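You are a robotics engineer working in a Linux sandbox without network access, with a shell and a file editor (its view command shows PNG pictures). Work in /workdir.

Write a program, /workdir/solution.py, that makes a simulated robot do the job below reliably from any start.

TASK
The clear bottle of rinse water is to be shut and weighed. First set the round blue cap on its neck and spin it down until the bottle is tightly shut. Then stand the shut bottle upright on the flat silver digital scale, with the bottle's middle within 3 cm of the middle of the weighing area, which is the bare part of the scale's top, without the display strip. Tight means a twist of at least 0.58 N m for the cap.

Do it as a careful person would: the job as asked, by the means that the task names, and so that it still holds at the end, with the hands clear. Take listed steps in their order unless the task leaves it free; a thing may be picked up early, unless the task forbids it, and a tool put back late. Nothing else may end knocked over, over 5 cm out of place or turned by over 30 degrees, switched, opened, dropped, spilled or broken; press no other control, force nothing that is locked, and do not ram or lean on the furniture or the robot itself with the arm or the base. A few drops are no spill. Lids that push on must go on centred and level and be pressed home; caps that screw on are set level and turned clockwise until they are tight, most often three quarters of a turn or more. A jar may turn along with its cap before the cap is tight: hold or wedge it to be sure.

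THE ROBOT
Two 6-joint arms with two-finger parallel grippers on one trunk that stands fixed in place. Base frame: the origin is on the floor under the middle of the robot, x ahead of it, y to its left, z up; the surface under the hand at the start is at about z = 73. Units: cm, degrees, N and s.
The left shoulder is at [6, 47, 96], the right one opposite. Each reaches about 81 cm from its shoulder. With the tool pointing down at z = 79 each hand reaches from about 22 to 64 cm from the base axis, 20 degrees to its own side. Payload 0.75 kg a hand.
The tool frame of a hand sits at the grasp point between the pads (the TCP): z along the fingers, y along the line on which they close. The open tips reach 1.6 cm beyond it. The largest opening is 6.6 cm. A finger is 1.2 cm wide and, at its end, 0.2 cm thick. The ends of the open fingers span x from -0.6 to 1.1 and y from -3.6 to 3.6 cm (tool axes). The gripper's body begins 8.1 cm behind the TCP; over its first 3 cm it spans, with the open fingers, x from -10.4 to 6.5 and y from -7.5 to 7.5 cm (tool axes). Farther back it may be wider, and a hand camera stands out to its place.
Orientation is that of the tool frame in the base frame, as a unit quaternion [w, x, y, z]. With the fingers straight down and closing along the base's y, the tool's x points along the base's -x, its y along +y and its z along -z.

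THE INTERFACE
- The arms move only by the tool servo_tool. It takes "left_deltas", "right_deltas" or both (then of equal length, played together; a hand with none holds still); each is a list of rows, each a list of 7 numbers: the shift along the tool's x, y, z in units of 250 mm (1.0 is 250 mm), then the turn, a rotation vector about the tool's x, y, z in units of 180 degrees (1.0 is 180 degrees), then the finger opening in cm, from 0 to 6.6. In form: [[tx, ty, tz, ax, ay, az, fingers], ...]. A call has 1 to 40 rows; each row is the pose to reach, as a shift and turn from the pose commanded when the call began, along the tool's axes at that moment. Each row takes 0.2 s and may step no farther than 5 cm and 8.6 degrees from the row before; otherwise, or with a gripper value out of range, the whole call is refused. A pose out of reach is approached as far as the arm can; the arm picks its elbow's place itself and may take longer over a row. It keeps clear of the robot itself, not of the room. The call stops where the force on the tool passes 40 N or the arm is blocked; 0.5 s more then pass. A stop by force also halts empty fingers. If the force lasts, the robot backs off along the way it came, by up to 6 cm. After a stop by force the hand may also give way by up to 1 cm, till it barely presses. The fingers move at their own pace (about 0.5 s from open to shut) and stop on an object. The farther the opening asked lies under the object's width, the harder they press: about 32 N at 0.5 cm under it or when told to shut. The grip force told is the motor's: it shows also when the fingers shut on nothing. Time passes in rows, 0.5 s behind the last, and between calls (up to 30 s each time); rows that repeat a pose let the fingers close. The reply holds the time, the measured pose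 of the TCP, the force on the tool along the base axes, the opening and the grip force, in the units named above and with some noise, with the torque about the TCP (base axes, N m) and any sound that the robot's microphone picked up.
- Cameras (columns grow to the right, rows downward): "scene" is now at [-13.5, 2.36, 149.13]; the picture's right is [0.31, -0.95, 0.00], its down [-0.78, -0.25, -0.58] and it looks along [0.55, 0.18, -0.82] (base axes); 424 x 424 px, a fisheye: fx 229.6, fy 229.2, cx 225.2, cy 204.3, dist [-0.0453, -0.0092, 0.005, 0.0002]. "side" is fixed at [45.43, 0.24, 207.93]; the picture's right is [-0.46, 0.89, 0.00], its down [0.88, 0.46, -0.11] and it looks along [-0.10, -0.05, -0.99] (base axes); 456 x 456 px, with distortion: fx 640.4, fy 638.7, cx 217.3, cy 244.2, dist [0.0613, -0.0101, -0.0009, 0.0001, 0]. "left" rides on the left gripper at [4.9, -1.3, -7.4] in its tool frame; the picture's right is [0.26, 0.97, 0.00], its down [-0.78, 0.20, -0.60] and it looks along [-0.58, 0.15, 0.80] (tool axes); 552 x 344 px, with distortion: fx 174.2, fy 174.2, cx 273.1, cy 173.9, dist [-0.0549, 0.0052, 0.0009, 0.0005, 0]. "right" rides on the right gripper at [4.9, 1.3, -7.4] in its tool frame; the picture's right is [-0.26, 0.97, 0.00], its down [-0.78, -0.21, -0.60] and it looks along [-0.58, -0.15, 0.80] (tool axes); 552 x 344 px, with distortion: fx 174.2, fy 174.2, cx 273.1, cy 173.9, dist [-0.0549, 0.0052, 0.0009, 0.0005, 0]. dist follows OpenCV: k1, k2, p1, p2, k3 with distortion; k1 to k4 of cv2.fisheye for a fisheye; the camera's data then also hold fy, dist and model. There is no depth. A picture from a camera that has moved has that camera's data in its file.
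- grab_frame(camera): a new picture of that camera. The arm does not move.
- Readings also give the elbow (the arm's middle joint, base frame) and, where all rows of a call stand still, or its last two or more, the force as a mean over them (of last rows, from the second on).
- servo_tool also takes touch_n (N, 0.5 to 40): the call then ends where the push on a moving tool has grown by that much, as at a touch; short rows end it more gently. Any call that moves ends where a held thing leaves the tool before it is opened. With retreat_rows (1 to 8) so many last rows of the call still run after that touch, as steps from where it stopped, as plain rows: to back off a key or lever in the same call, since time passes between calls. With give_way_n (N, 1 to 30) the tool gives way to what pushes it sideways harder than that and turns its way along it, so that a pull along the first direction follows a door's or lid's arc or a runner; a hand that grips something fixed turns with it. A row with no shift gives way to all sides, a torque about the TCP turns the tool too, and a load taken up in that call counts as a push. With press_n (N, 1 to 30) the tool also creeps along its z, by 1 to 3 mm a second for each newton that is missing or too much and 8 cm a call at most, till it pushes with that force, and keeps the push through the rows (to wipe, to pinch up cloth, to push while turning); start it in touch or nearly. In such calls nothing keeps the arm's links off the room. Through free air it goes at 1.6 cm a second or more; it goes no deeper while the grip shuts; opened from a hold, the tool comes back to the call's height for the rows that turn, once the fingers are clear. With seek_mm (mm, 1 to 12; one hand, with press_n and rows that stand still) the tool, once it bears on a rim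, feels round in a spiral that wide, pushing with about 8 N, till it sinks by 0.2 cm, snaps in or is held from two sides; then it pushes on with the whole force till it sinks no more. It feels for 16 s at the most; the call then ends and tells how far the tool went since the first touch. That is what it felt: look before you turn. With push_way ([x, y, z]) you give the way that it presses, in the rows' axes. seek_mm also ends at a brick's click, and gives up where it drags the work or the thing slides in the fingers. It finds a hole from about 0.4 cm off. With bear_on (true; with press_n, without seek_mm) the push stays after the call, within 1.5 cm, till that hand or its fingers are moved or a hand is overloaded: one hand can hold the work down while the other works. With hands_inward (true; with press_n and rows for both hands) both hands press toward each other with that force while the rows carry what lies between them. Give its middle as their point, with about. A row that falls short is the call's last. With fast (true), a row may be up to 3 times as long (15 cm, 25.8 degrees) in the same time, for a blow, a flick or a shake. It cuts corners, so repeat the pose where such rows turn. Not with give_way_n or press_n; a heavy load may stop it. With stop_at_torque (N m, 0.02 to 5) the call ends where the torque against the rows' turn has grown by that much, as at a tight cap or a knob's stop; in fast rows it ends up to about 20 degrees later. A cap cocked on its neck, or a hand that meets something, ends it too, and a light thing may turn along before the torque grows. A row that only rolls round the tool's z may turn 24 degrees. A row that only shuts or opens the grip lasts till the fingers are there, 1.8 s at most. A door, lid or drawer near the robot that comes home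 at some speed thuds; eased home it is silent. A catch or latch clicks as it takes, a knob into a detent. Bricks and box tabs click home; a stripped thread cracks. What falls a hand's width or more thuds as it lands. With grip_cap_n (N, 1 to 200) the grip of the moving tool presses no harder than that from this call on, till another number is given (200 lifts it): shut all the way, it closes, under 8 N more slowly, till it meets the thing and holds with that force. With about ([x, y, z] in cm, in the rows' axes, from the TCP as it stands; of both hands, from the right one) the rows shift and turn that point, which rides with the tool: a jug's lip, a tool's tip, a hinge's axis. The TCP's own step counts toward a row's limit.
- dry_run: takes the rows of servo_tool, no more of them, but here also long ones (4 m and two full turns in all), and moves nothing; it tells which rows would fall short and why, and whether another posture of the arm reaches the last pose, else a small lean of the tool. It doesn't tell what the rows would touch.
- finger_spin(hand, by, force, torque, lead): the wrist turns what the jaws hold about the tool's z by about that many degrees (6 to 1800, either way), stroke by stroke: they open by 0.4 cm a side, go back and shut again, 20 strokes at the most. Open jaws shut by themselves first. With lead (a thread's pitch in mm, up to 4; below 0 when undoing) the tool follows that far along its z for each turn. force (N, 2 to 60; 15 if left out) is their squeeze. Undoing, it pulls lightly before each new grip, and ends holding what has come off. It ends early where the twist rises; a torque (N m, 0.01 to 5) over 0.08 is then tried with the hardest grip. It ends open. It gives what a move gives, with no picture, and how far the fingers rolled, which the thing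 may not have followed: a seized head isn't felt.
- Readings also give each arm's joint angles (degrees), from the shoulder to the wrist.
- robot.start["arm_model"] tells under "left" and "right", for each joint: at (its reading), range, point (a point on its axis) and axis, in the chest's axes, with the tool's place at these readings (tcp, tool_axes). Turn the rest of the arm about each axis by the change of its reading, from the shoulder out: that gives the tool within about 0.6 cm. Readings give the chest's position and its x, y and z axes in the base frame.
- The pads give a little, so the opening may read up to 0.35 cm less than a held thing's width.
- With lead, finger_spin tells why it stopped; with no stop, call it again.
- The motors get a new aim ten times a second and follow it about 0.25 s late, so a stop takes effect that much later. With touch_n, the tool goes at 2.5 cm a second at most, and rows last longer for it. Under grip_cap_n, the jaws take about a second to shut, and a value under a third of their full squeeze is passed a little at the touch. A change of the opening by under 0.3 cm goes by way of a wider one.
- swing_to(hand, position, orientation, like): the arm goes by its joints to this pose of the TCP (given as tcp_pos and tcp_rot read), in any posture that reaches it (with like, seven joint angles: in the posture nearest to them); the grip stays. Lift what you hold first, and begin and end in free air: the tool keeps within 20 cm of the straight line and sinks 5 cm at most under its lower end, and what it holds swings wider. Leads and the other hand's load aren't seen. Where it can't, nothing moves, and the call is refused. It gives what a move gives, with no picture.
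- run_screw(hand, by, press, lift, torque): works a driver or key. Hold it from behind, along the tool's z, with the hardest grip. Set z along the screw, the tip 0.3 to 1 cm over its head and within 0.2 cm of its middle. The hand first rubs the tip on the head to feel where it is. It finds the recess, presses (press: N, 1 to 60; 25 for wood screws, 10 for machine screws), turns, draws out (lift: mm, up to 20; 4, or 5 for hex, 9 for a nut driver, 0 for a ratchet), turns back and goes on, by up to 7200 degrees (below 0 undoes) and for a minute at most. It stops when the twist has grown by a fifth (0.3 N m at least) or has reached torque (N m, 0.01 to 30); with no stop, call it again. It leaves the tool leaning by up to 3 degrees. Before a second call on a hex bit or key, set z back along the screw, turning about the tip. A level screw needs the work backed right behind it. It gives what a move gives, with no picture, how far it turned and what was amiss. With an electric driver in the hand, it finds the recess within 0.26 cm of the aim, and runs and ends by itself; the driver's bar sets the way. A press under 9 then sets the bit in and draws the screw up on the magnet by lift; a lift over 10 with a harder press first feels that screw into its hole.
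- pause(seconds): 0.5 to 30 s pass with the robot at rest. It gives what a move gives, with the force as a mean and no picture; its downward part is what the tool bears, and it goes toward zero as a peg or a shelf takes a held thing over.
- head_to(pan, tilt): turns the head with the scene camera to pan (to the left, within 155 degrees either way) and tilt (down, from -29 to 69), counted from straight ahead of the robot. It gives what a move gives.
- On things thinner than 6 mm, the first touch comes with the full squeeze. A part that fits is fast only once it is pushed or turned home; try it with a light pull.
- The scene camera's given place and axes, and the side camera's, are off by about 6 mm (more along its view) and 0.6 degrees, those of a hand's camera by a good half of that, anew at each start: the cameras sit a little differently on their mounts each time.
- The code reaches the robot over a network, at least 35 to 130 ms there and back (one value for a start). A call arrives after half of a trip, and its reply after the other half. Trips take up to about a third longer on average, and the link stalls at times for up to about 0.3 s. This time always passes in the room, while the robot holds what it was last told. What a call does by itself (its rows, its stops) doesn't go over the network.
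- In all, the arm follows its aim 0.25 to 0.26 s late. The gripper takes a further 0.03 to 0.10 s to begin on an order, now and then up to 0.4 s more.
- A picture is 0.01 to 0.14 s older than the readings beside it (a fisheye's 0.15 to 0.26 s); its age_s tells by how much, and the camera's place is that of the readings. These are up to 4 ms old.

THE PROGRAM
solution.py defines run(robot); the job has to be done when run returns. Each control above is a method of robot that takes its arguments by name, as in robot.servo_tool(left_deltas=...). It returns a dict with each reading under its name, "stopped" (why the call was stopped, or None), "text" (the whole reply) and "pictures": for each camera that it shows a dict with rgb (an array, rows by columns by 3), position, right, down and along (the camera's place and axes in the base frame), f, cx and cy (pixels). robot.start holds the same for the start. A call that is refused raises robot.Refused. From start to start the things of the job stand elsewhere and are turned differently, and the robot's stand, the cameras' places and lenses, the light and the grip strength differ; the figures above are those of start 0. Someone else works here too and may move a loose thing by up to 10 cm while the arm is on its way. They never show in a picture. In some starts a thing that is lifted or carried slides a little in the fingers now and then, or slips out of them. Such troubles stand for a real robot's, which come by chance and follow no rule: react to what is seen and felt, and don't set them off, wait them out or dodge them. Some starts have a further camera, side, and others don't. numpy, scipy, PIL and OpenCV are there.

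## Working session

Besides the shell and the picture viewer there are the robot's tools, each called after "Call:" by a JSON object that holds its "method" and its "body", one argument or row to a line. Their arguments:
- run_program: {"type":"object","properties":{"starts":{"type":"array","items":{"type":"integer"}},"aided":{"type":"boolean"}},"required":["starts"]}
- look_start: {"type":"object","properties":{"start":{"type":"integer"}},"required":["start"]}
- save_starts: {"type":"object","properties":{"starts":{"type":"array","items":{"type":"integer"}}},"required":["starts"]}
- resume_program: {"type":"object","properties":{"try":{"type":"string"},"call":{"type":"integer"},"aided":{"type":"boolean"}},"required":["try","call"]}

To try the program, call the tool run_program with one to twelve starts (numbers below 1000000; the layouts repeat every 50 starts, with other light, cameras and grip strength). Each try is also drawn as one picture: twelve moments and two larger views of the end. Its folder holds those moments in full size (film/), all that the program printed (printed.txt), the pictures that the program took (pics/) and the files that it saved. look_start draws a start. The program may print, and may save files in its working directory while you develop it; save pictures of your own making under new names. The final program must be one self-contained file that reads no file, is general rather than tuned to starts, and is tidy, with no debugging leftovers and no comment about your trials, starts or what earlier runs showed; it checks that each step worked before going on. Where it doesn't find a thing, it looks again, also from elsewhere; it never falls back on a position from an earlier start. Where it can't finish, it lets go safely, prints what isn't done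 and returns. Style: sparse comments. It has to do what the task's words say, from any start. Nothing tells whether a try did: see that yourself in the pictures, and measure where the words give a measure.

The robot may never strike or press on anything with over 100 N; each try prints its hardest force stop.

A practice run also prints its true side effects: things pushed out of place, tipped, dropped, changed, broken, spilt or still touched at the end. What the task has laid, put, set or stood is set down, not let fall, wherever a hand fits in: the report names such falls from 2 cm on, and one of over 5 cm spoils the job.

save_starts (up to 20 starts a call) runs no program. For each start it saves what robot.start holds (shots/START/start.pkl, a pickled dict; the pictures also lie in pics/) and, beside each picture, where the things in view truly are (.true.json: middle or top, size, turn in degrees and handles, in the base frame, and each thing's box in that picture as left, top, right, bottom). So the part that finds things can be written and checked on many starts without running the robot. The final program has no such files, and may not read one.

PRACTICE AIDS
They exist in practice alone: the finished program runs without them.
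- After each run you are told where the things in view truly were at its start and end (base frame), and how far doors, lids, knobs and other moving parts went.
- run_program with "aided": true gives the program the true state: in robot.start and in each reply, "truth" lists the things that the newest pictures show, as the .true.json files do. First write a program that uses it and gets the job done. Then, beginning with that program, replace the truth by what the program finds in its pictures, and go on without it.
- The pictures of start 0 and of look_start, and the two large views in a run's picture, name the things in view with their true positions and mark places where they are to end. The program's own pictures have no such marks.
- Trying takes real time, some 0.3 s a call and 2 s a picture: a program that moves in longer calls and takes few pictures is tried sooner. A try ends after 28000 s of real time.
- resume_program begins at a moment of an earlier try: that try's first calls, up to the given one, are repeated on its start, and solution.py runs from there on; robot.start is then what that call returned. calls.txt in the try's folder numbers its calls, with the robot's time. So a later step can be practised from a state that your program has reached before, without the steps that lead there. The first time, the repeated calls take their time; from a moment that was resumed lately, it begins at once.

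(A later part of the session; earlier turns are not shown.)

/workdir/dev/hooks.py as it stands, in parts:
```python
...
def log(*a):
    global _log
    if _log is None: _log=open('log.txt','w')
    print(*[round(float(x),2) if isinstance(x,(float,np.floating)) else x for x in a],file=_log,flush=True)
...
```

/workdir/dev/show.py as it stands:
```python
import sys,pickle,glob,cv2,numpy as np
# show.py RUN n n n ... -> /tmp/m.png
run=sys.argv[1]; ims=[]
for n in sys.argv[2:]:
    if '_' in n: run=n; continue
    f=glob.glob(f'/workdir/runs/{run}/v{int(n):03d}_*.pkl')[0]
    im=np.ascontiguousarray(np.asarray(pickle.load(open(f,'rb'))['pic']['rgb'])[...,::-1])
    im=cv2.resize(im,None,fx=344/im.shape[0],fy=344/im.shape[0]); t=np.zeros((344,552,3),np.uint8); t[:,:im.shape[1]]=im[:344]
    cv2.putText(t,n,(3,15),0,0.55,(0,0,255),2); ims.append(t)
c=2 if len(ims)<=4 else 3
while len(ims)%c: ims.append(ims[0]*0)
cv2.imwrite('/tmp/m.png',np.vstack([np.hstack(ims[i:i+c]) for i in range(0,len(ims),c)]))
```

Call:
{"method": "run_program", "body": {
  "starts": [1368,1470,1572,1677,1783,1885],
  "aided": true
}}

```text
start 1368: the program ran to its end; ended at 262 s after 171 calls; force stops 0; side effects: none; picture: runs/024_start1368/film.png
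truly, at the start (base frame, cm): lab bottle middle [40.9, 2.8, 79.8], turned 27.0 degrees; digital scale pan top [44.3, -30.0, 74.8], turned -90.0 degrees; digital scale middle [42.5, -30.0, 73.9], turned -90.0 degrees; cap middle [39.0, 13.0, 74.3], turned -90.0 degrees; digital scale tare button middle [33.9, -35.5, 74.9], slid to -0.0 (shut 0.0, open 0.2); glass tube middle [60.0, -19.8, 78.8], turned -90.0 degrees; glass tube middle [60.0, -12.6, 78.8], turned -90.0 degrees; blue tube stand middle [60.0, -20.0, 75.5], turned -90.0 degrees; glass tube middle [75.5, -20.7, 95.5], turned -90.0 degrees; glass tube middle [75.5, -17.8, 95.5], turned -90.0 degrees; glass tube middle [75.5, -23.5, 95.5], turned -90.0 degrees; glass tube middle [75.5, -15.0, 95.5], turned -90.0 degrees; glass tube middle [75.5, -26.4, 95.5], turned -90.0 degrees; glass tube middle [75.5, -29.2, 95.5], turned -90.0 degrees; glass tube middle [75.3, -6.8, 101.0], turned -90.0 degrees; glass tube middle [75.5, -32.0, 95.5], turned -90.0 degrees
truly, at the end (base frame, cm): lab bottle middle [44.3, -30.0, 81.6], turned -3.0 degrees; digital scale pan top [44.3, -30.0, 74.8], turned -90.0 degrees; cap middle [44.3, -30.0, 87.7], turned 159.0 degrees; digital scale tare button middle [33.9, -35.5, 74.9], slid to -0.0 (shut 0.0, open 0.2); digital scale middle [42.5, -30.0, 73.9], turned -90.0 degrees; reject pot middle [61.5, -44.0, 77.3], turned -90.0 degrees; glass tube middle [60.0, -19.8, 78.8], turned -90.0 degrees; pipette comb middle [60.0, 54.0, 81.5], turned -90.0 degrees; blue tube stand middle [60.0, -20.0, 75.5], turned -90.0 degrees; lint-free wipe middle [62.5, 28.7, 73.1], its own corners [[55.2, 36.6, 73.1], [54.8, 21.8, 73.2], [69.5, 21.1, 73.1], [69.9, 35.8, 73.1]], 100%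 lying open; glass tube middle [60.0, -12.6, 78.8], turned -90.0 degrees; feed button middle [60.0, -61.0, 79.8], slid to -0.0 (shut 0.0, open 0.4); glass tube middle [75.5, -32.0, 95.5], turned -90.0 degrees; glass tube middle [75.5, -29.2, 95.5], turned -90.0 degrees; glass tube middle [75.5, -26.4, 95.5], turned -90.0 degrees; main switch middle [68.2, -55.5, 80.4], turned to 90.0 degrees (shut 0.0, open 90.0)
truly, parts that move: digital scale tare button slides from 0 (shut) to 2 (open) mm: -0 at the start, -0 to -0 on the way, -0 at the end; main switch turns from 0 (shut) to 90 (open) degrees: 90 at the start, 90 to 90 on the way, 90 at the end; middle left machine door turns from 0 (shut) to 100 (open) degrees: 0 at the start, 0 to 0 on the way, 0 at the end; far left machine door turns from 0 (shut) to 100 (open) degrees: 0 at the start, 0 to 0 on the way, 0 at the end; reset button slides from 0 (shut) to 4 (open) mm: -0 at the start, -0 to -0 on the way, -0 at the end; feed button slides from 0 (shut) to 4 (open) mm: -0 at the start, -0 to -0 on the way, -0 at the end

start 1470: the program ran to its end; ended at 294 s after 189 calls; force stops 0; side effects: none; picture: runs/024_start1470/film.png
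truly, at the start (base frame, cm): lab bottle middle [31.7, -9.6, 79.8], turned -86.0 degrees; digital scale pan top [44.3, -30.4, 74.8], turned -90.0 degrees; cap middle [39.0, 8.0, 74.3], turned -90.0 degrees; hex key middle [59.0, 0.6, 73.2], turned -70.0 degrees; glass tube middle [60.0, -13.0, 78.8], turned -90.0 degrees; digital scale tare button middle [33.9, -35.9, 74.9], slid to -0.0 (shut 0.0, open 0.2); digital scale middle [42.5, -30.4, 73.9], turned -90.0 degrees; glass tube middle [60.0, -20.2, 78.8], turned -90.0 degrees; glass tube middle [75.3, 2.4, 101.0], turned -90.0 degrees; glass tube middle [75.3, 5.2, 101.0], turned -90.0 degrees; glass tube middle [75.3, -0.5, 101.0], turned -90.0 degrees; glass tube middle [75.3, -3.3, 101.0], turned -90.0 degrees; glass tube middle [75.3, -6.2, 101.0], turned -90.0 degrees; glass tube middle [75.3, -9.0, 101.0], turned -90.0 degrees; blue tube stand middle [60.0, -20.4, 75.5], turned -90.0 degrees; glass tube middle [75.3, -11.8, 101.0], turned -90.0 degrees
truly, at the end (base frame, cm): lab bottle middle [44.7, -29.9, 81.6], turned -117.0 degrees; digital scale pan top [44.3, -30.4, 74.8], turned -90.0 degrees; cap middle [44.7, -29.9, 87.7], turned -139.0 degrees; digital scale tare button middle [33.9, -35.9, 74.9], slid to -0.0 (shut 0.0, open 0.2); digital scale middle [42.5, -30.4, 73.9], turned -90.0 degrees; pipette comb middle [60.0, 49.0, 81.5], turned -90.0 degrees; glass tube middle [60.0, -20.2, 78.8], turned -90.0 degrees; reject pot middle [61.5, -44.4, 77.3], turned -90.0 degrees; blue tube stand middle [60.0, -20.4, 75.5], turned -90.0 degrees; glass tube middle [60.0, -13.0, 78.8], turned -90.0 degrees; reset button middle [60.0, -60.0, 79.8], slid to -0.0 (shut 0.0, open 0.4); lint-free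 wipe middle [62.5, 23.7, 73.1], its own corners [[55.2, 31.6, 73.1], [54.8, 16.8, 73.2], [69.5, 16.1, 73.1], [69.9, 30.8, 73.1]], 100% lying open; glass tube middle [75.5, -37.0, 95.5], turned -90.0 degrees; glass tube middle [75.5, -34.2, 95.5], turned -90.0 degrees; glass tube middle [75.5, -31.4, 95.5], turned -90.0 degrees; glass tube middle [75.5, -28.5, 95.5], turned -90.0 degrees
truly, parts that move: digital scale tare button slides from 0 (shut) to 2 (open) mm: -0 at the start, -0 to -0 on the way, -0 at the end; middle left machine door turns from 0 (shut) to 100 (open) degrees: 0 at the start, 0 to 0 on the way, 0 at the end; far left machine door turns from 0 (shut) to 100 (open) degrees: 0 at the start, 0 to 0 on the way, 0 at the end; reset button slides from 0 (shut) to 4 (open) mm: -0 at the start, -0 to -0 on the way, -0 at the end

start 1572: the program ran to its end; ended at 329 s after 202 calls; force stops 1, the hardest at 40 N; side effects: none; picture: runs/024_start1572/film.png
truly, at the start (base frame, cm): lab bottle middle [53.2, 7.3, 79.8], turned -13.0 degrees; digital scale pan top [56.1, -16.0, 74.8], turned -90.0 degrees; cap middle [44.0, 18.0, 74.3], turned -90.0 degrees; digital scale tare button middle [45.7, -21.5, 74.9], slid to -0.0 (shut 0.0, open 0.2); digital scale middle [54.3, -16.0, 73.9], turned -90.0 degrees; glass tube middle [80.3, 15.2, 101.0], turned -90.0 degrees; hex key middle [70.8, 15.0, 73.2], turned -70.0 degrees; glass tube middle [80.3, 12.4, 101.0], turned -90.0 degrees; lint-free wipe middle [67.5, 33.7, 73.1], its own corners [[60.2, 41.6, 73.1], [59.8, 26.8, 73.2], [74.5, 26.1, 73.1], [74.9, 40.8, 73.1]], 100% lying open; glass tube middle [80.3, 9.5, 101.0], turned -90.0 degrees; glass tube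 middle [71.8, 1.4, 78.8], turned -90.0 degrees; glass tube middle [71.8, -5.8, 78.8], turned -90.0 degrees; glass tube middle [80.3, 6.7, 101.0], turned -90.0 degrees
truly, at the end (base frame, cm): lab bottle middle [56.3, -16.5, 81.6], turned -32.0 degrees; digital scale pan top [56.1, -16.0, 74.8], turned -90.0 degrees; digital scale tare button middle [45.7, -21.5, 74.9], slid to -0.0 (shut 0.0, open 0.2); cap middle [56.3, -16.5, 87.7], turned -131.0 degrees; reset button middle [65.0, -50.0, 79.8], slid to -0.0 (shut 0.0, open 0.4); digital scale middle [54.3, -16.0, 73.9], turned -90.0 degrees; feed button middle [65.0, -56.0, 79.8], slid to -0.0 (shut 0.0, open 0.4); lint-free wipe middle [67.5, 33.7, 73.1], its own corners [[60.2, 41.6, 73.1], [59.8, 26.8, 73.2], [74.5, 26.1, 73.1], [74.9, 40.8, 73.1]], 100% lying open; pipette comb middle [65.0, 59.0, 81.5], turned -90.0 degrees; main switch middle [73.2, -50.5, 80.4], turned to 90.0 degrees (shut 0.0, open 90.0); reject pot middle [73.3, -30.0, 77.3], turned -90.0 degrees; glass tube middle [80.5, -27.0, 95.5], turned -90.0 degrees; glass tube middle [80.5, -24.2, 95.5], turned -90.0 degrees; glass tube middle [80.5, -21.4, 95.5], turned -90.0 degrees
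truly, parts that move: digital scale tare button slides from 0 (shut) to 2 (open) mm: -0 at the start, -0 to -0 on the way, -0 at the end; reset button slides from 0 (shut) to 4 (open) mm: -0 at the start, -0 to -0 on the way, -0 at the end; feed button slides from 0 (shut) to 4 (open) mm: -0 at the start, -0 to -0 on the way, -0 at the end; swap button slides from 0 (shut) to 4 (open) mm: -0 at the start, -0 to -0 on the way, -0 at the end; main switch turns from 0 (shut) to 90 (open) degrees: 90 at the start, 90 to 90 on the way, 90 at the end; middle left machine door turns from 0 (shut) to 100 (open) degrees: 0 at the start, 0 to 0 on the way, 0 at the end; far left machine door turns from 0 (shut) to 100 (open) degrees: 0 at the start, 0 to 0 on the way, 0 at the end
the right arm stopped in row 18 (right hand): the held thing left the tool; the commanded pose is now the measured one

start 1677: the program ran to its end; ended at 282 s after 178 calls; force stops 0; side effects: none; picture: runs/024_start1677/film.png
truly, at the start (base frame, cm): lab bottle middle [51.9, -12.3, 79.8], turned -133.0 degrees; digital scale pan top [49.3, -32.3, 74.8], turned -90.0 degrees; cap middle [44.0, 8.0, 74.3], turned -90.0 degrees; digital scale tare button middle [38.9, -37.8, 74.9], slid to -0.0 (shut 0.0, open 0.2); digital scale middle [47.5, -32.3, 73.9], turned -90.0 degrees; glass tube middle [65.0, -22.1, 78.8], turned -90.0 degrees; glass tube middle [65.0, -14.9, 78.8], turned -90.0 degrees; blue tube stand middle [65.0, -22.3, 75.5], turned -90.0 degrees; hex key middle [64.0, -1.3, 73.2], turned -70.0 degrees
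truly, at the end (base frame, cm): lab bottle middle [49.0, -32.3, 81.6], turned -152.0 degrees; digital scale pan top [49.3, -32.3, 74.8], turned -90.0 degrees; cap middle [49.0, -32.3, 87.7], turned -128.0 degrees; digital scale tare button middle [38.9, -37.8, 74.9], slid to -0.0 (shut 0.0, open 0.2); digital scale middle [47.5, -32.3, 73.9], turned -90.0 degrees; pipette comb middle [65.0, 49.0, 81.5], turned -90.0 degrees; glass tube middle [65.0, -22.1, 78.8], turned -90.0 degrees; reject pot middle [66.5, -46.3, 77.3], turned -90.0 degrees; blue tube stand middle [65.0, -22.3, 75.5], turned -90.0 degrees; glass tube middle [65.0, -14.9, 78.8], turned -90.0 degrees; lint-free wipe middle [67.5, 23.7, 73.1], its own corners [[60.2, 31.6, 73.1], [59.8, 16.8, 73.2], [74.5, 16.1, 73.1], [74.9, 30.8, 73.1]], 100% lying open; glass tube middle [80.5, -37.0, 95.5], turned -90.0 degrees; glass tube middle [80.5, -34.2, 95.5], turned -90.0 degrees; glass tube middle [80.5, -31.4, 95.5], turned -90.0 degrees; glass tube middle [80.5, -28.5, 95.5], turned -90.0 degrees; glass tube middle [80.5, -25.7, 95.5], turned -90.0 degrees
truly, parts that move: digital scale tare button slides from 0 (shut) to 2 (open) mm: -0 at the start, -0 to -0 on the way, -0 at the end; middle left machine door turns from 0 (shut) to 100 (open) degrees: 0 at the start, 0 to 0 on the way, 0 at the end; far left machine door turns from 0 (shut) to 100 (open) degrees: 0 at the start, 0 to 0 on the way, 0 at the end; plate carrier turns from 0 (shut) to 180 (open) degrees: 0 at the start, 0 to 0 on the way, 0 at the end; main switch turns from 0 (shut) to 90 (open) degrees: 90 at the start, 90 to 90 on the way, 90 at the end; reset button slides from 0 (shut) to 4 (open) mm: -0 at the start, -0 to -0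 on the way, -0 at the end

start 1783: the program ran to its end; ended at 318 s after 213 calls; force stops 0; side effects: none; picture: runs/024_start1783/film.png
truly, at the start (base frame, cm): lab bottle middle [34.1, 3.5, 79.8], turned -59.0 degrees; digital scale pan top [39.3, -25.2, 74.8], turned -90.0 degrees; cap middle [34.0, 13.0, 74.3], turned -90.0 degrees; digital scale middle [37.5, -25.2, 73.9], turned -90.0 degrees; glass tube middle [55.0, -15.0, 78.8], turned -90.0 degrees; glass tube middle [55.0, -7.8, 78.8], turned -90.0 degrees; digital scale tare button middle [28.9, -30.7, 74.9], slid to -0.0 (shut 0.0, open 0.2); glass tube middle [70.3, 10.2, 101.0], turned -90.0 degrees; blue tube stand middle [55.0, -15.2, 75.5], turned -90.0 degrees; glass tube middle [70.3, 7.4, 101.0], turned -90.0 degrees; hex key middle [54.0, 5.8, 73.2], turned -70.0 degrees; glass tube middle [70.3, 4.5, 101.0], turned -90.0 degrees; glass tube middle [70.3, -6.8, 101.0], turned -90.0 degrees; glass tube middle [70.3, -4.0, 101.0], turned -90.0 degrees; glass tube middle [70.3, 1.7, 101.0], turned -90.0 degrees; glass tube middle [70.5, -15.0, 95.5], turned -90.0 degrees
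truly, at the end (base frame, cm): lab bottle middle [38.7, -24.5, 81.6], turned -85.0 degrees; cap middle [38.7, -24.5, 87.7], turned -134.0 degrees; digital scale tare button middle [28.9, -30.7, 74.9], slid to -0.0 (shut 0.0, open 0.2); digital scale middle [37.5, -25.2, 73.9], turned -90.0 degrees; reject pot middle [56.5, -39.2, 77.3], turned -90.0 degrees; pipette comb middle [55.0, 54.0, 81.5], turned -90.0 degrees; lint-free wipe middle [57.5, 28.7, 73.1], its own corners [[50.2, 36.6, 73.1], [49.8, 21.8, 73.2], [64.5, 21.1, 73.1], [64.9, 35.8, 73.1]], 100% lying open; glass tube middle [55.0, -15.0, 78.8], turned -90.0 degrees; glass tube middle [70.5, -32.0, 95.5], turned -90.0 degrees; glass tube middle [70.5, -29.2, 95.5], turned -90.0 degrees; glass tube middle [70.5, -26.4, 95.5], turned -90.0 degrees; feed button middle [55.0, -61.0, 79.8], slid to -0.0 (shut 0.0, open 0.4); blue tube stand middle [55.0, -15.2, 75.5], turned -90.0 degrees; glass tube middle [70.5, -23.5, 95.5], turned -90.0 degrees; main switch middle [63.2, -55.5, 80.4], turned to 90.0 degrees (shut 0.0, open 90.0); glass tube middle [73.5, -32.0, 95.5], turned -90.0 degrees
truly, parts that move: digital scale tare button slides from 0 (shut) to 2 (open) mm: -0 at the start, -0 to -0 on the way, -0 at the end; main switch turns from 0 (shut) to 90 (open) degrees: 90 at the start, 90 to 90 on the way, 90 at the end; reset button slides from 0 (shut) to 4 (open) mm: -0 at the start, -0 to -0 on the way, -0 at the end; far left machine door turns from 0 (shut) to 100 (open) degrees: 0 at the start, 0 to 0 on the way, 0 at the end; feed button slides from 0 (shut) to 4 (open) mm: -0 at the start, -0 to -0 on the way, -0 at the end

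start 1885: the program ran to its end; ended at 338 s after 224 calls; force stops 1, the hardest at 40 N; side effects: none; picture: runs/024_start1885/film.png
truly, at the start (base frame, cm): lab bottle middle [48.3, 12.2, 79.8], turned 130.0 degrees; digital scale pan top [44.3, -21.2, 74.8], turned -90.0 degrees; cap middle [39.0, 18.0, 74.3], turned -90.0 degrees; digital scale tare button middle [33.9, -26.7, 74.9], slid to -0.0 (shut 0.0, open 0.2); digital scale middle [42.5, -21.2, 73.9], turned -90.0 degrees; glass tube middle [60.0, -3.8, 78.8], turned -90.0 degrees; glass tube middle [75.3, 15.2, 101.0], turned -90.0 degrees; glass tube middle [60.0, -11.0, 78.8], turned -90.0 degrees; glass tube middle [75.3, 12.4, 101.0], turned -90.0 degrees; glass tube middle [75.3, 9.5, 101.0], turned -90.0 degrees; hex key middle [59.0, 9.8, 73.2], turned -70.0 degrees; glass tube middle [75.3, 6.7, 101.0], turned -90.0 degrees
truly, at the end (base frame, cm): lab bottle middle [44.4, -20.6, 81.6], turned 108.0 degrees; digital scale pan top [44.3, -21.2, 74.8], turned -90.0 degrees; cap middle [44.4, -20.6, 87.7], turned -96.0 degrees; digital scale tare button middle [33.9, -26.7, 74.9], slid to -0.0 (shut 0.0, open 0.2); digital scale middle [42.5, -21.2, 73.9], turned -90.0 degrees; reject pot middle [61.5, -35.2, 77.3], turned -90.0 degrees; lint-free wipe middle [62.5, 33.7, 73.1], its own corners [[55.2, 41.6, 73.1], [54.8, 26.9, 73.2], [69.5, 26.1, 73.1], [69.9, 40.8, 73.1]], 100% lying open; pipette comb middle [60.0, 59.0, 81.5], turned -90.0 degrees; glass tube middle [60.0, -11.0, 78.8], turned -90.0 degrees; swap button middle [60.0, -62.0, 79.8], slid to -0.0 (shut 0.0, open 0.4); glass tube middle [75.5, -27.0, 95.5], turned -90.0 degrees; glass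 tube middle [75.5, -24.2, 95.5], turned -90.0 degrees; blue tube stand middle [60.0, -11.2, 75.5], turned -90.0 degrees; glass tube middle [75.5, -21.3, 95.5], turned -90.0 degrees; glass tube middle [75.5, -18.5, 95.5], turned -90.0 degrees; glass tube middle [78.6, -27.0, 95.5], turned -90.0 degrees
truly, parts that move: digital scale tare button slides from 0 (shut) to 2 (open) mm: -0 at the start, -0 to -0 on the way, -0 at the end; main switch turns from 0 (shut) to 90 (open) degrees: 90 at the start, 90 to 90 on the way, 90 at the end; middle left machine door turns from 0 (shut) to 100 (open) degrees: 0 at the start, 0 to 0 on the way, 0 at the end; far left machine door turns from 0 (shut) to 100 (open) degrees: 0 at the start, 0 to 0 on the way, 0 at the end; reset button slides from 0 (shut) to 4 (open) mm: -0 at the start, -0 to -0 on the way, -0 at the end; feed button slides from 0 (shut) to 4 (open) mm: -0 at the start, -0 to -0 on the way, -0 at the end; swap button slides from 0 (shut) to 4 (open) mm: -0 at the start, -0 to -0 on the way, -0 at the end
the right arm stopped in row 13 (right hand): the held thing left the tool; the commanded pose is now the measured one
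```

```bash
cd /workdir && python3 rep.py 024 | sed 's/slid -[0-9. ]*;//g'; python3 dev/t20.py | grep 024_ | sort; grep -h -B3 'passed its limit' runs/024*/log.txt runs/023*/log.txt | cut -c1-200
```

```text
== 024_start1368 MISS cap N#15; hold 6.57 32.5; on 86.36; 429.7 [0. 0.58 0.73 0.77 0.65 0.89 0.95 1.07] rw 6.52 off centre [0.67 -0.75 12.9] [0.36 -0.13 12.9]
== 024_start1470 MISS cap N#15; MISS open #53; MISS open #55; MISS open #61; MISS open #65; hold 6.57 32.2; on 86.56; 428.8 [0. 0.56 0.73 0.79 0.92 0.96] rw 6.57; SWING#145 off centre [0.25 0.12 12.9] [0.78 0.34 12.9]
== 024_start1572 MISS open #31; FSTOP#43; SLIP#44; 
   !!  #44 t70.3 r [41.14 8.65 88.49] j6 0.2 F [ the right arm stopped in row 18 (right hand): the held thing left the tool; the commanded pose is now  ['T[46.2, 30.4, 76.9] y-91.0 t1 T[43.7, 8.4, 79.8] y-7.0 t0']
   ; SWING#57; hold 6.57 29.1; on 86.37; 427.5 [0. 0.64 0.59 0.75 0.8 0.89 1.02] rw 6.51; SWING#197 off centre [-0.89 0.72 12.9] [1.19 -0.54 12.9]
== 024_start1677 MISS open #56; hold 6.55 31.9; on 86.39; 411.2 [0. 0.55 0.7 0.81 0.91 1.] rw 6.52;      slid -0.71 0.7 off centre [-0.74 0.52 12.9] [-0.04 -0.05 12.9]
== 024_start1783 MISS open #9; MISS open #11; MISS open #13; MISS open #15; MISS open #20; MISS open #22; MISS open #24; MISS cap N#33; MISS open #65; MISS open #69; MISS open #73; MISS open #75; MISS open #77; MISS open #79; hold 6.57 28.0; on 86.31; 451.9 [0. 0.41 0.56 0.59 0.72 0.91 0.92 1.11] rw 6.57 off centre [0.84 0.2 12.9] [-0.4 0.53 12.9]
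== 024_start1885 FSTOP#55; SLIP#57; 
   !!  #57 t86.8 r [36.19 5.89 89.88] j6 -0.1 F  the right arm stopped in row 13 (right hand): the held thing left the tool; the commanded pose is now  ['T[39.7, 30.4, 76.8] y-72.0 t1 T[41.5, 9.1, 79.8] y132.0 t0']
   ; hold 6.56 28.8; tilt 6.72; on 86.87; 414.6 [0. 0.58 0.71 0.78 0.96 1.02] rw 6.52 off centre [1.17 -0.4 12.9] [0.41 0.39 12.9]
open 024_start1368 pitch 60 ahead 0.18 side 0.51 z 86.39 w 3.72 3.72 32.6 dt 7.4 dist 7 ok
open 024_start1470 pitch 60 ahead 0.30 side -0.47 z 86.39 w 3.69 3.69 33.0 dt 7.8 dist 15 ok
open 024_start1572 pitch 10 ahead 0.76 side -1.11 z 86.07 w 3.72 0.0 30.0 dt 10.9 dist 11 the right arm stopped in row 18 (right hand): the held thing l
open 024_start1677 pitch 20 ahead 0.43 side -0.83 z 86.29 w 3.63 3.63 33.4 dt 10.3 dist 23 ok
open 024_start1885 pitch 20 ahead 0.14 side 0.42 z 86.19 w 3.6 3.6 29.8 dt 9.3 dist 8 ok
open 024_start1885 pitch 5 ahead 0.36 side 0.08 z 86.11 w 3.6 0.0 30.1 dt 9.8 dist 14 the right arm stopped in row 13 (right hand): the held thing l
shut 024_start1368 pitch 65 ahead 0.49 side 0.52 z 86.0 w 4.45 4.45 33.2 dt 20.6 dist 36 ok
shut 024_start1470 pitch 60 ahead 0.37 side -0.18 z 86.16 w 4.5 4.46 33.1 dt 22.8 dist 36 ok
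shut 024_start1572 pitch 20 ahead 0.49 side -1.00 z 86.25 w 4.46 4.46 29.6 dt 26.1 dist 28 ok
shut 024_start1677 pitch 20 ahead 0.37 side -0.05 z 86.09 w 4.56 4.58 33.2 dt 25.9 dist 41 ok
shut 024_start1783 pitch 65 ahead -0.33 side 0.63 z 86.24 w 4.48 4.48 28.8 dt 22.8 dist 29 ok
shut 024_start1885 pitch 60 ahead -0.01 side 0.51 z 86.21 w 4.52 4.52 30.3 dt 20.5 dist 27 ok
  #41 t63.3  r  [51.72  7.29 86.14] j6 0.8 F [5.0, 7.8, -24.3] Mz 0.01 w 3.72 29.7 | 4.46 0.0 -6.0 
  #42 t64.2  r  [51.8   7.28 86.28] j6 1.2 F [4.9, 7.9, -24.7] Mz -0.1 w 3.72 29.6 | 4.46 0.01 -4.6 
move right [51.86  7.43 87.27] err [-0.06 -0.16 -1.  ] [-0.83  0.86  0.07] slack 8.81
  #43 t65.3  r  [51.31  7.44 86.11] j6 1.0 F [-11.0, -9.6, 1.0] Mz 0.01 w 3.72 29.9 | 4.46 -0.02 -0.5 stopped in row 3 (right hand): the force on the tool passed its limit at 40 N (the readings are fr
--
excess [ 0.   -1.16  0.27  0.    0.2   0.  ]
  #53 t79.5  r  [48.1  11.75 86.14] j6 1.1 F [16.8, 24.5, -23.1] Mz -0.05 w 3.6 30.4 | 4.52 0.06 -5.7 
  #54 t80.3  r  [48.11 11.74 86.15] j6 1.0 F [14.3, 21.4, -23.0] Mz -0.02 w 3.6 30.1 | 4.52 0.06 -6.0 
  #55 t81.3  r  [48.09 11.74 86.15] j6 0.7 F [-1.9, -2.4, -0.3] Mz 0.0 w 3.6 30.1 | 4.52 0.01 2.0 stopped in row 1 (right hand): the force on the tool passed its limit at 40 N (the readings are from a
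--
  #39 t59.6  r  [53.21  2.96 86.8 ] j6 -4.2 F [9.3, 10.0, -24.1] Mz -0.03 w 3.73 33.3 | 4.47 0.02 2.9 
move right [53.3   2.91 87.2 ] err [-0.09  0.05 -0.4 ] [-0.19  0.15 -0.27] slack 10.99
excess [-0.22 -0.55 -0.02 -1.09  0.    0.88]
  #40 t60.8  r  [52.77  3.01 86.35] j6 -3.8 F [-9.8, -10.8, 1.3] Mz 0.04 w 3.73 32.9 | 4.47 0.02 -0.1 stopped in row 3 (right hand): the force on the tool passed its limit at 40 N (the readings are fr
```

```bash
cd /workdir && python3 dev/show.py 024_start1783 9 11 13 15 20 65 69 024_start1470 53 55; grep -v '^  #' runs/024_start1783/log.txt | sed -n 1,45p | cut -c1-150
```

```text
#1 pic left T[34.0, 13.0, 74.3] y-90.0 t0 T[34.1, 3.5, 79.8] y-59.0 t0
#2 pic right T[34.0, 13.0, 74.3] y-90.0 t0 T[34.1, 3.5, 79.8] y-59.0 t0
move left [38.  36.2 96.6] err [ 0.03 -0.14  0.67] [-1.21 -1.05  0.17] slack 22.55
move right [ 38.   -36.18  96.6 ] err [-0.06  0.04  0.69] [ 0.74 -1.06  0.22] slack 22.53
#6 pic scene T[34.0, 13.0, 74.3] y-90.0 t0 T[34.1, 3.5, 79.8] y-59.0 t0
scale [ 38.4  -24.67  74.8 ] 1.07 T[39.3, -25.2, 74.8] y-90.0 tNone
#7 pic scene T[34.0, 13.0, 74.3] y-90.0 t0 T[34.1, 3.5, 79.8] y-59.0 t0
move right [ 23.65 -34.12  98.55] err [-0.08 -0.1   0.67] [ 1.13 -1.88 -0.29] slack 30.43
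#9 pic right T[34.0, 13.0, 74.3] y-90.0 t0 T[34.1, 3.5, 79.8] y-59.0 t0
see open bottle None 
move right [ 29.32 -19.79 100.35] err [ 0.09 -0.07  0.43] [ 0.39 -0.48  0.04] slack 18.74
#11 pic right T[34.0, 13.0, 74.3] y-90.0 t0 T[34.1, 3.5, 79.8] y-59.0 t0
see open bottle None 
move right [ 60.49 -35.36  97.88] err [-0.38 -0.19 -0.1 ] [-0.27  0.57 -0.13] slack 7.5
#13 pic right T[34.0, 13.0, 74.3] y-90.0 t0 T[34.1, 3.5, 79.8] y-59.0 t0
see open bottle None 
move right [22.65 12.87 96.43] err [ 0.32  0.26 -0.06] [-0.37 -0.36  0.18] slack 7.19
#15 pic right T[34.0, 13.0, 74.3] y-90.0 t0 T[34.1, 3.5, 79.8] y-59.0 t0
see open bottle None 
move right [ 38.   -36.18  96.6 ] err [ 0.71  0.28 -0.66] [-0.44  0.3   0.58] slack 22.53
#18 pic scene T[34.0, 13.0, 74.3] y-90.0 t0 T[34.1, 3.5, 79.8] y-59.0 t0
move right [ 23.63 -35.08  98.55] err [-0.1   0.09  0.19] [ 0.5  -0.44  0.19] slack 30.81
#20 pic right T[34.0, 13.0, 74.3] y-90.0 t0 T[34.1, 3.5, 79.8] y-59.0 t0
see open bottle None 
move right [ 29.31 -20.29 100.35] err [-0.04 -0.17 -0.19] [-0.16  0.57  0.15] slack 19.04
#22 pic right T[34.0, 13.0, 74.3] y-90.0 t0 T[34.1, 3.5, 79.8] y-59.0 t0
see open bottle None 
move right [ 56.99 -34.25  98.19] err [-0.29  0.4  -0.55] [-0.13  0.76  0.16] slack 8.53
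#24 pic right T[34.0, 13.0, 74.3] y-90.0 t0 T[34.1, 3.5, 79.8] y-59.0 t0
see open bottle None 
move right [23.27 10.26 96.99] err [ 0.39 -0.21 -0.66] [-0.75  0.2  -0.1 ] slack 7.51
#26 pic right T[34.0, 13.0, 74.3] y-90.0 t0 T[34.1, 3.5, 79.8] y-59.0 t0
see open bottle [35.45  3.02 86.59] (np.float32(0.61854094), np.float64(0.7222222222222222))
note right open bottle raw [35.45  3.02 86.59] now [35.45  3.02 86.6 ] [35.45  3.02 86.6 ] T[34.1, 3.5, 79.8] y-59.0 t0 [-1.37 -0.84  0.55  3.07 -2.3 
front 23.75
move right [ 38.   -36.18  96.6 ] err [ 0.72  0.49 -0.63] [-0.1   0.36  0.38] slack 22.53
#29 pic scene T[34.0, 13.0, 74.3] y-90.0 t0 T[34.1, 3.5, 79.8] y-59.0 t0
move left [32.83 14.57 93.6 ] err [-0.02  0.01  0.57] [-0.61 -0.34 -0.3 ] slack 16.6
#31 pic left T[34.0, 13.0, 74.3] y-90.0 t0 T[34.1, 3.5, 79.8] y-59.0 t0
see cap [33.92 12.6  74.07] 
note left cap raw [33.92 12.6  74.07] now [33.92 12.59 74.16] [33.89 12.62 74.3 ] T[34.0, 13.0, 74.3] y-90.0 t0 [-1.24  0.15 -0.28  3.39  0.74  0.79] 
SHIFT ('cap', 'grasp') [8.96 1.71 0.  ]
room 90 [0.88 1.5  1.5  1.5  1.5  1.5  1.5 ]
move left [43.11 14.49 80.7 ] err [-0.    0.06  0.07] [0.36 0.13 0.  ] slack 11.02
#33 pic left T[34.0, 13.0, 74.3] y-90.0 t0 T[34.1, 3.5, 79.8] y-59.0 t0
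```

View /tmp/m.png

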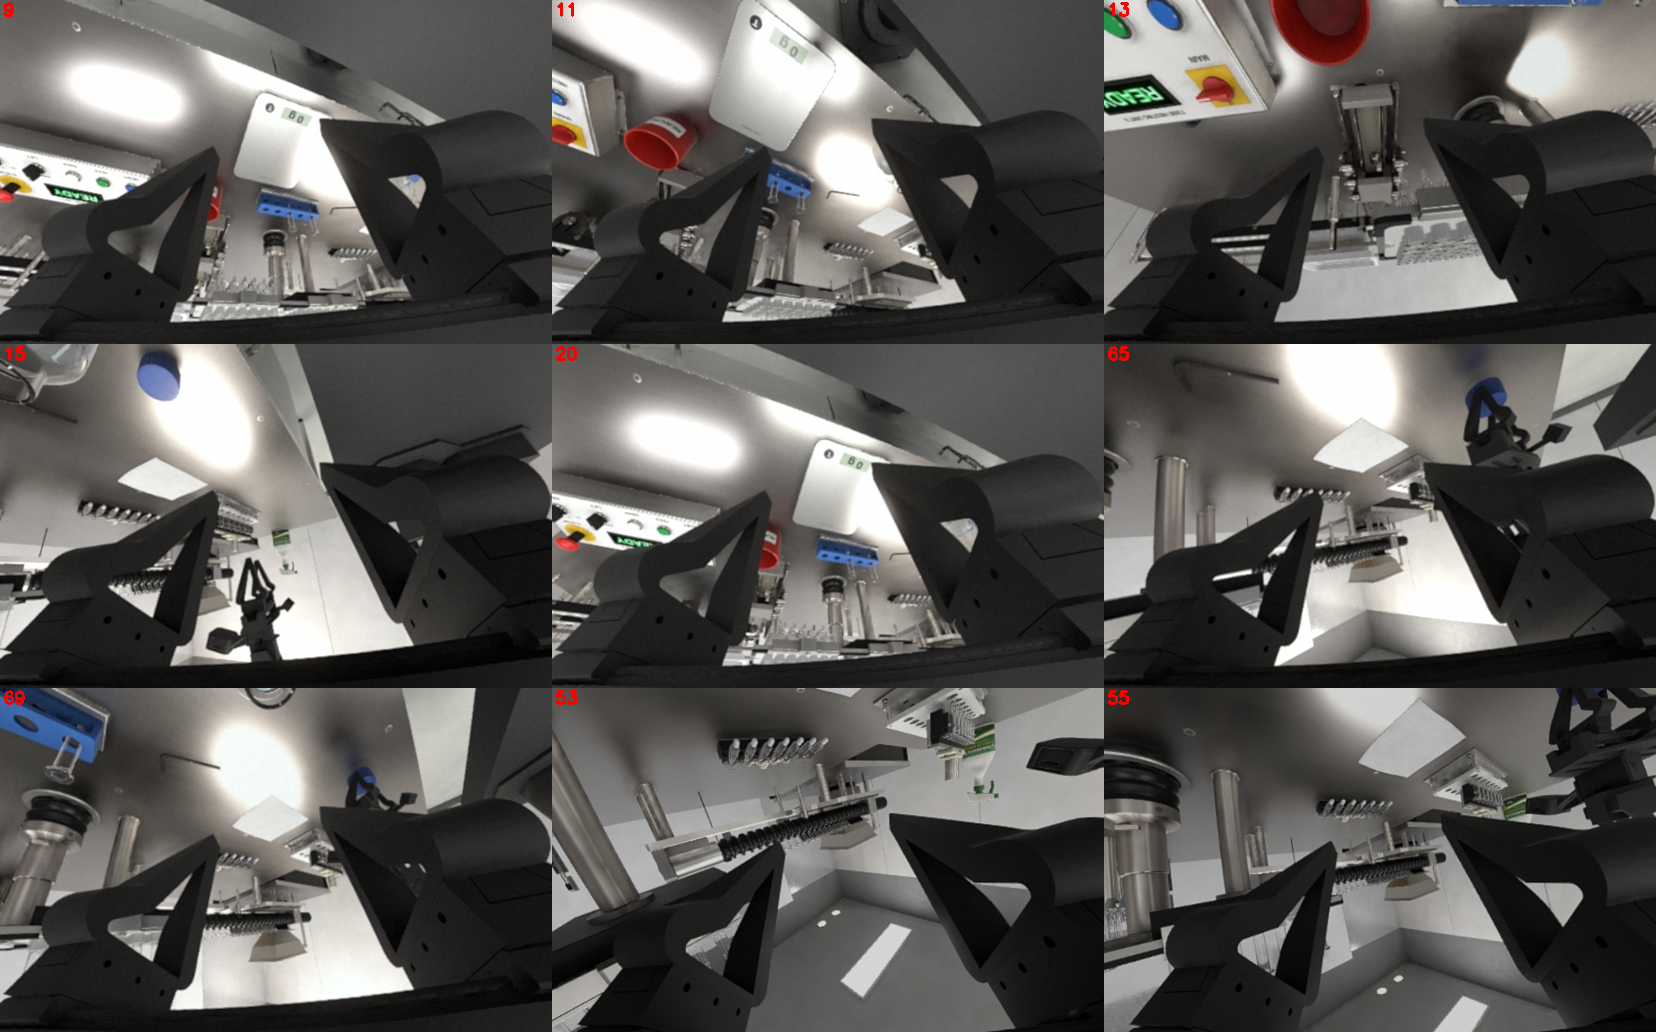

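```bash
cd /workdir && cat > dev/t22.py <<'E'
import glob,re,sys,numpy as np
np.set_printoptions(precision=1,suppress=True)
def vec(s): return np.array([float(x) for x in re.split('[ ,]+',s.strip())])
out=[]
for r in sorted(glob.glob(f'runs/{sys.argv[1]}*/log.txt')):
    L=[re.sub(' +',' ',l.rstrip()) for l in open(r)]
    for i,l in enumerate(L):
        if not l.startswith('margins'): continue
        m=vec(l[l.index('[')+1:-1]); pitch=70-5*int(m.argmax())
        grip=None;res='';errs=[];F=[];zs=[]
        for k in L[i+1:i+60]:
            if k.startswith('margins'): break
            if k.startswith('note') and grip is None: kind=k.split()[2]
            g=re.match(r' #\d+ t(\S+) ([rl]) \[(.*?)\].*F \[(.*?)\].* w (\S+) (\S+)',k)
            if g and grip is None and float(g[6])>10: grip=vec(g[3]); h=g[2]; continue
            if grip is None: continue
            if g and float(g[5])>6.5: break
            if g: F.append(np.linalg.norm(vec(g[4]))); zs.append(vec(g[3])[2]-grip[2])
            if 'passed its' in k: res+=' FSTOP'
            if k.startswith('TROUBLE'): res+=' '+k[-20:]; break
        if grip is None: continue
        gp=np.hypot(grip[0]-6,grip[1]+(47 if h=='r' else -47))
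        out.append((gp,f"{h} other {np.hypot(grip[0]-6,grip[1]-(47 if h=='r' else -47)):.0f} {kind} {r[5:-8]} p{pitch} F{max(F+[0]):.0f} {np.array(zs[:6])}{res}"))
for g,s in sorted(out):
    if g>float(sys.argv[2]): print('%.1f'%g,s)
E
python3 dev/t22.py 02 60
```

```text
60.1 r other 51 shut 021_start12 p60 F25 [1.1 1.6 3.3 3.8 3.8 2.9]
60.1 r other 53 shut 021_start16 p60 F21 [0.9 1.7 1.6 3.1 3.4 1.7]
60.1 r other 52 shut 022_start21 p60 F29 [0.5 1.  1.8 1.7 1.7 1.4]
60.1 r other 51 shut 023_start858 p60 F28 [0.4 0.8 1.5 3.5 3.6 3.5]
60.3 r other 51 shut 022_start36 p60 F22 [0.1 1.  1.9 1.7 3.2 3.4]
60.4 r other 59 open 021_start11 p60 F27 [ 0.4  1.2  1.2  0.4 -0. ]
60.4 r other 51 shut 022_start26 p60 F28 [0.6 1.2 1.9 2.1 1.4 2.9]
60.4 r other 51 shut 021_start9 p60 F27 [0.5 1.4 1.3 3.3 3.2 1.9]
60.6 r other 57 open 024_start1368 p60 F26 [0.7 1.3 1.2 0.1]
60.6 r other 51 shut 022_start25 p60 F31 [0.3 1.2 1.6 3.3 3.6 3.4]
60.7 r other 55 open 021_start10 p20 F21 [ 0.8  1.9  1.2 -0. ]
60.8 r other 61 open 022_start23 p20 F24 [0.4 1.2 2.2 1.3 0. ]
60.9 r other 55 open 023_start960 p20 F25 [ 0.1  1.3  2.   1.1 -0. ]
61.1 r other 69 open 023_start453 p20 F23 [ 0.1  1.3  2.3  1.3 -0. ]
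61.3 r other 64 open 023_start554 p20 F25 [ 0.7  0.8  2.4  1.5 -0. ]
61.5 r other 62 open 023_start1266 p55 F28 [0.2 0.6 1.2 1.3 0.3 0.2]
61.6 r other 62 open 021_start16 p55 F15 [0.4 2.4 2.4] now the measured one
61.6 r other 63 open 021_start16 p55 F28 [0.5 1.4 1.3 0.2 0. ]
62.1 r other 54 open 020_start8 p55 F29 [0.7 0.7 1.3 1.5 0.2 0.2]
63.5 r other 55 open 023_start655 p20 F25 [ 0.   1.2  2.   1.4 -0. ]
63.7 r other 57 open 021_start6 p50 F30 [0.1 0.5 1.3 1.5 0.3 0.1]
64.3 r other 60 open 022_start29 p20 F24 [0.6 1.1 1.4 0.3 0.1]
64.8 r other 51 shut 023_start554 p20 F25 [0.3 1.2 1.8 1.8 1.8 1.2]
64.9 r other 52 shut 020_start5 p20 F25 [0.6 1.1 1.8 1.9 1.2 2.8]
65.0 r other 72 open 022_start34 p45 F29 [0.3 1.5 1.4 0. ]
65.2 r other 51 shut 022_start38 p20 F26 [0.2 1.3 1.7 3.7 3.7 3.6]
65.2 r other 51 shut 022_start34 p20 F27 [0.  0.8 1.7 1.9 1.7 1.3]
65.4 r other 51 shut 023_start150 p20 F26 [0.1 1.3 1.7 1.8 1.5 2.7]
65.5 r other 51 shut 023_start453 p20 F23 [0.2 1.2 1.8 1.5 3.  3.3]
65.7 r other 51 shut 021_start10 p20 F33 [1.7 1.8 1.8 1.7 1.7 1.7] FSTOP
65.8 r other 50 shut 021_start17 p20 F26 [0.  0.6 1.2 1.7 1.8 1.6]
65.8 r other 52 shut 022_start23 p20 F26 [0.  0.8 1.4 3.1 3.3 1.8]
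65.9 r other 51 shut 023_start655 p20 F28 [0.5 1.1 1.9 1.8 1.4 2.6]
66.0 r other 51 shut 023_start960 p20 F27 [0.4 1.  1.6 3.4 3.5 3.7]
66.1 r other 52 shut 023_start1164 p20 F26 [0.2 1.2 1.7 1.5 3.3 3.5]
66.1 r other 52 shut 024_start1677 p20 F27 [0.4 1.1 2.  2.1 1.5 2.2]
66.2 r other 52 open 024_start1885 p20 F25 [0.  1.3 1.8 1.8 1.7 0. ]
66.4 r other 51 shut 021_start14 p20 F24 [0.2 1.  1.7 1.8 1.6 2.7]
66.7 r other 64 open 022_start38 p20 F28 [0.  0.6 1.4 1.2 0.9 0. ]
66.8 r other 53 shut 024_start1572 p20 F31 [0.  0.8 1.8 1.8 1.8 1.6]
67.3 r other 65 open 022_start25 p20 F28 [0.  0.9 1.6 0.5 0.3]
68.5 r other 58 open 022_start24 p15 F28 [0.  0.7 1.2 1.8 1.9 1.7]
68.8 r other 65 open 023_start858 p15 F28 [0.  0.2 0.4 0.8 0.3 1.4] FSTOP
69.0 r other 65 open 020_start8 p15 F31 [ 0.   0.   0.2  0.4 -0.   2.4] FSTOP now the measured one
71.2 r other 61 open 024_start1572 p10 F37 [0.  0.1 0.1 0.2 0.  2.4] FSTOP now the measured one
72.4 r other 55 open 024_start1885 p5 F38 [0.  0.  0.  0.  0.1 3.8] FSTOP now the measured one
```

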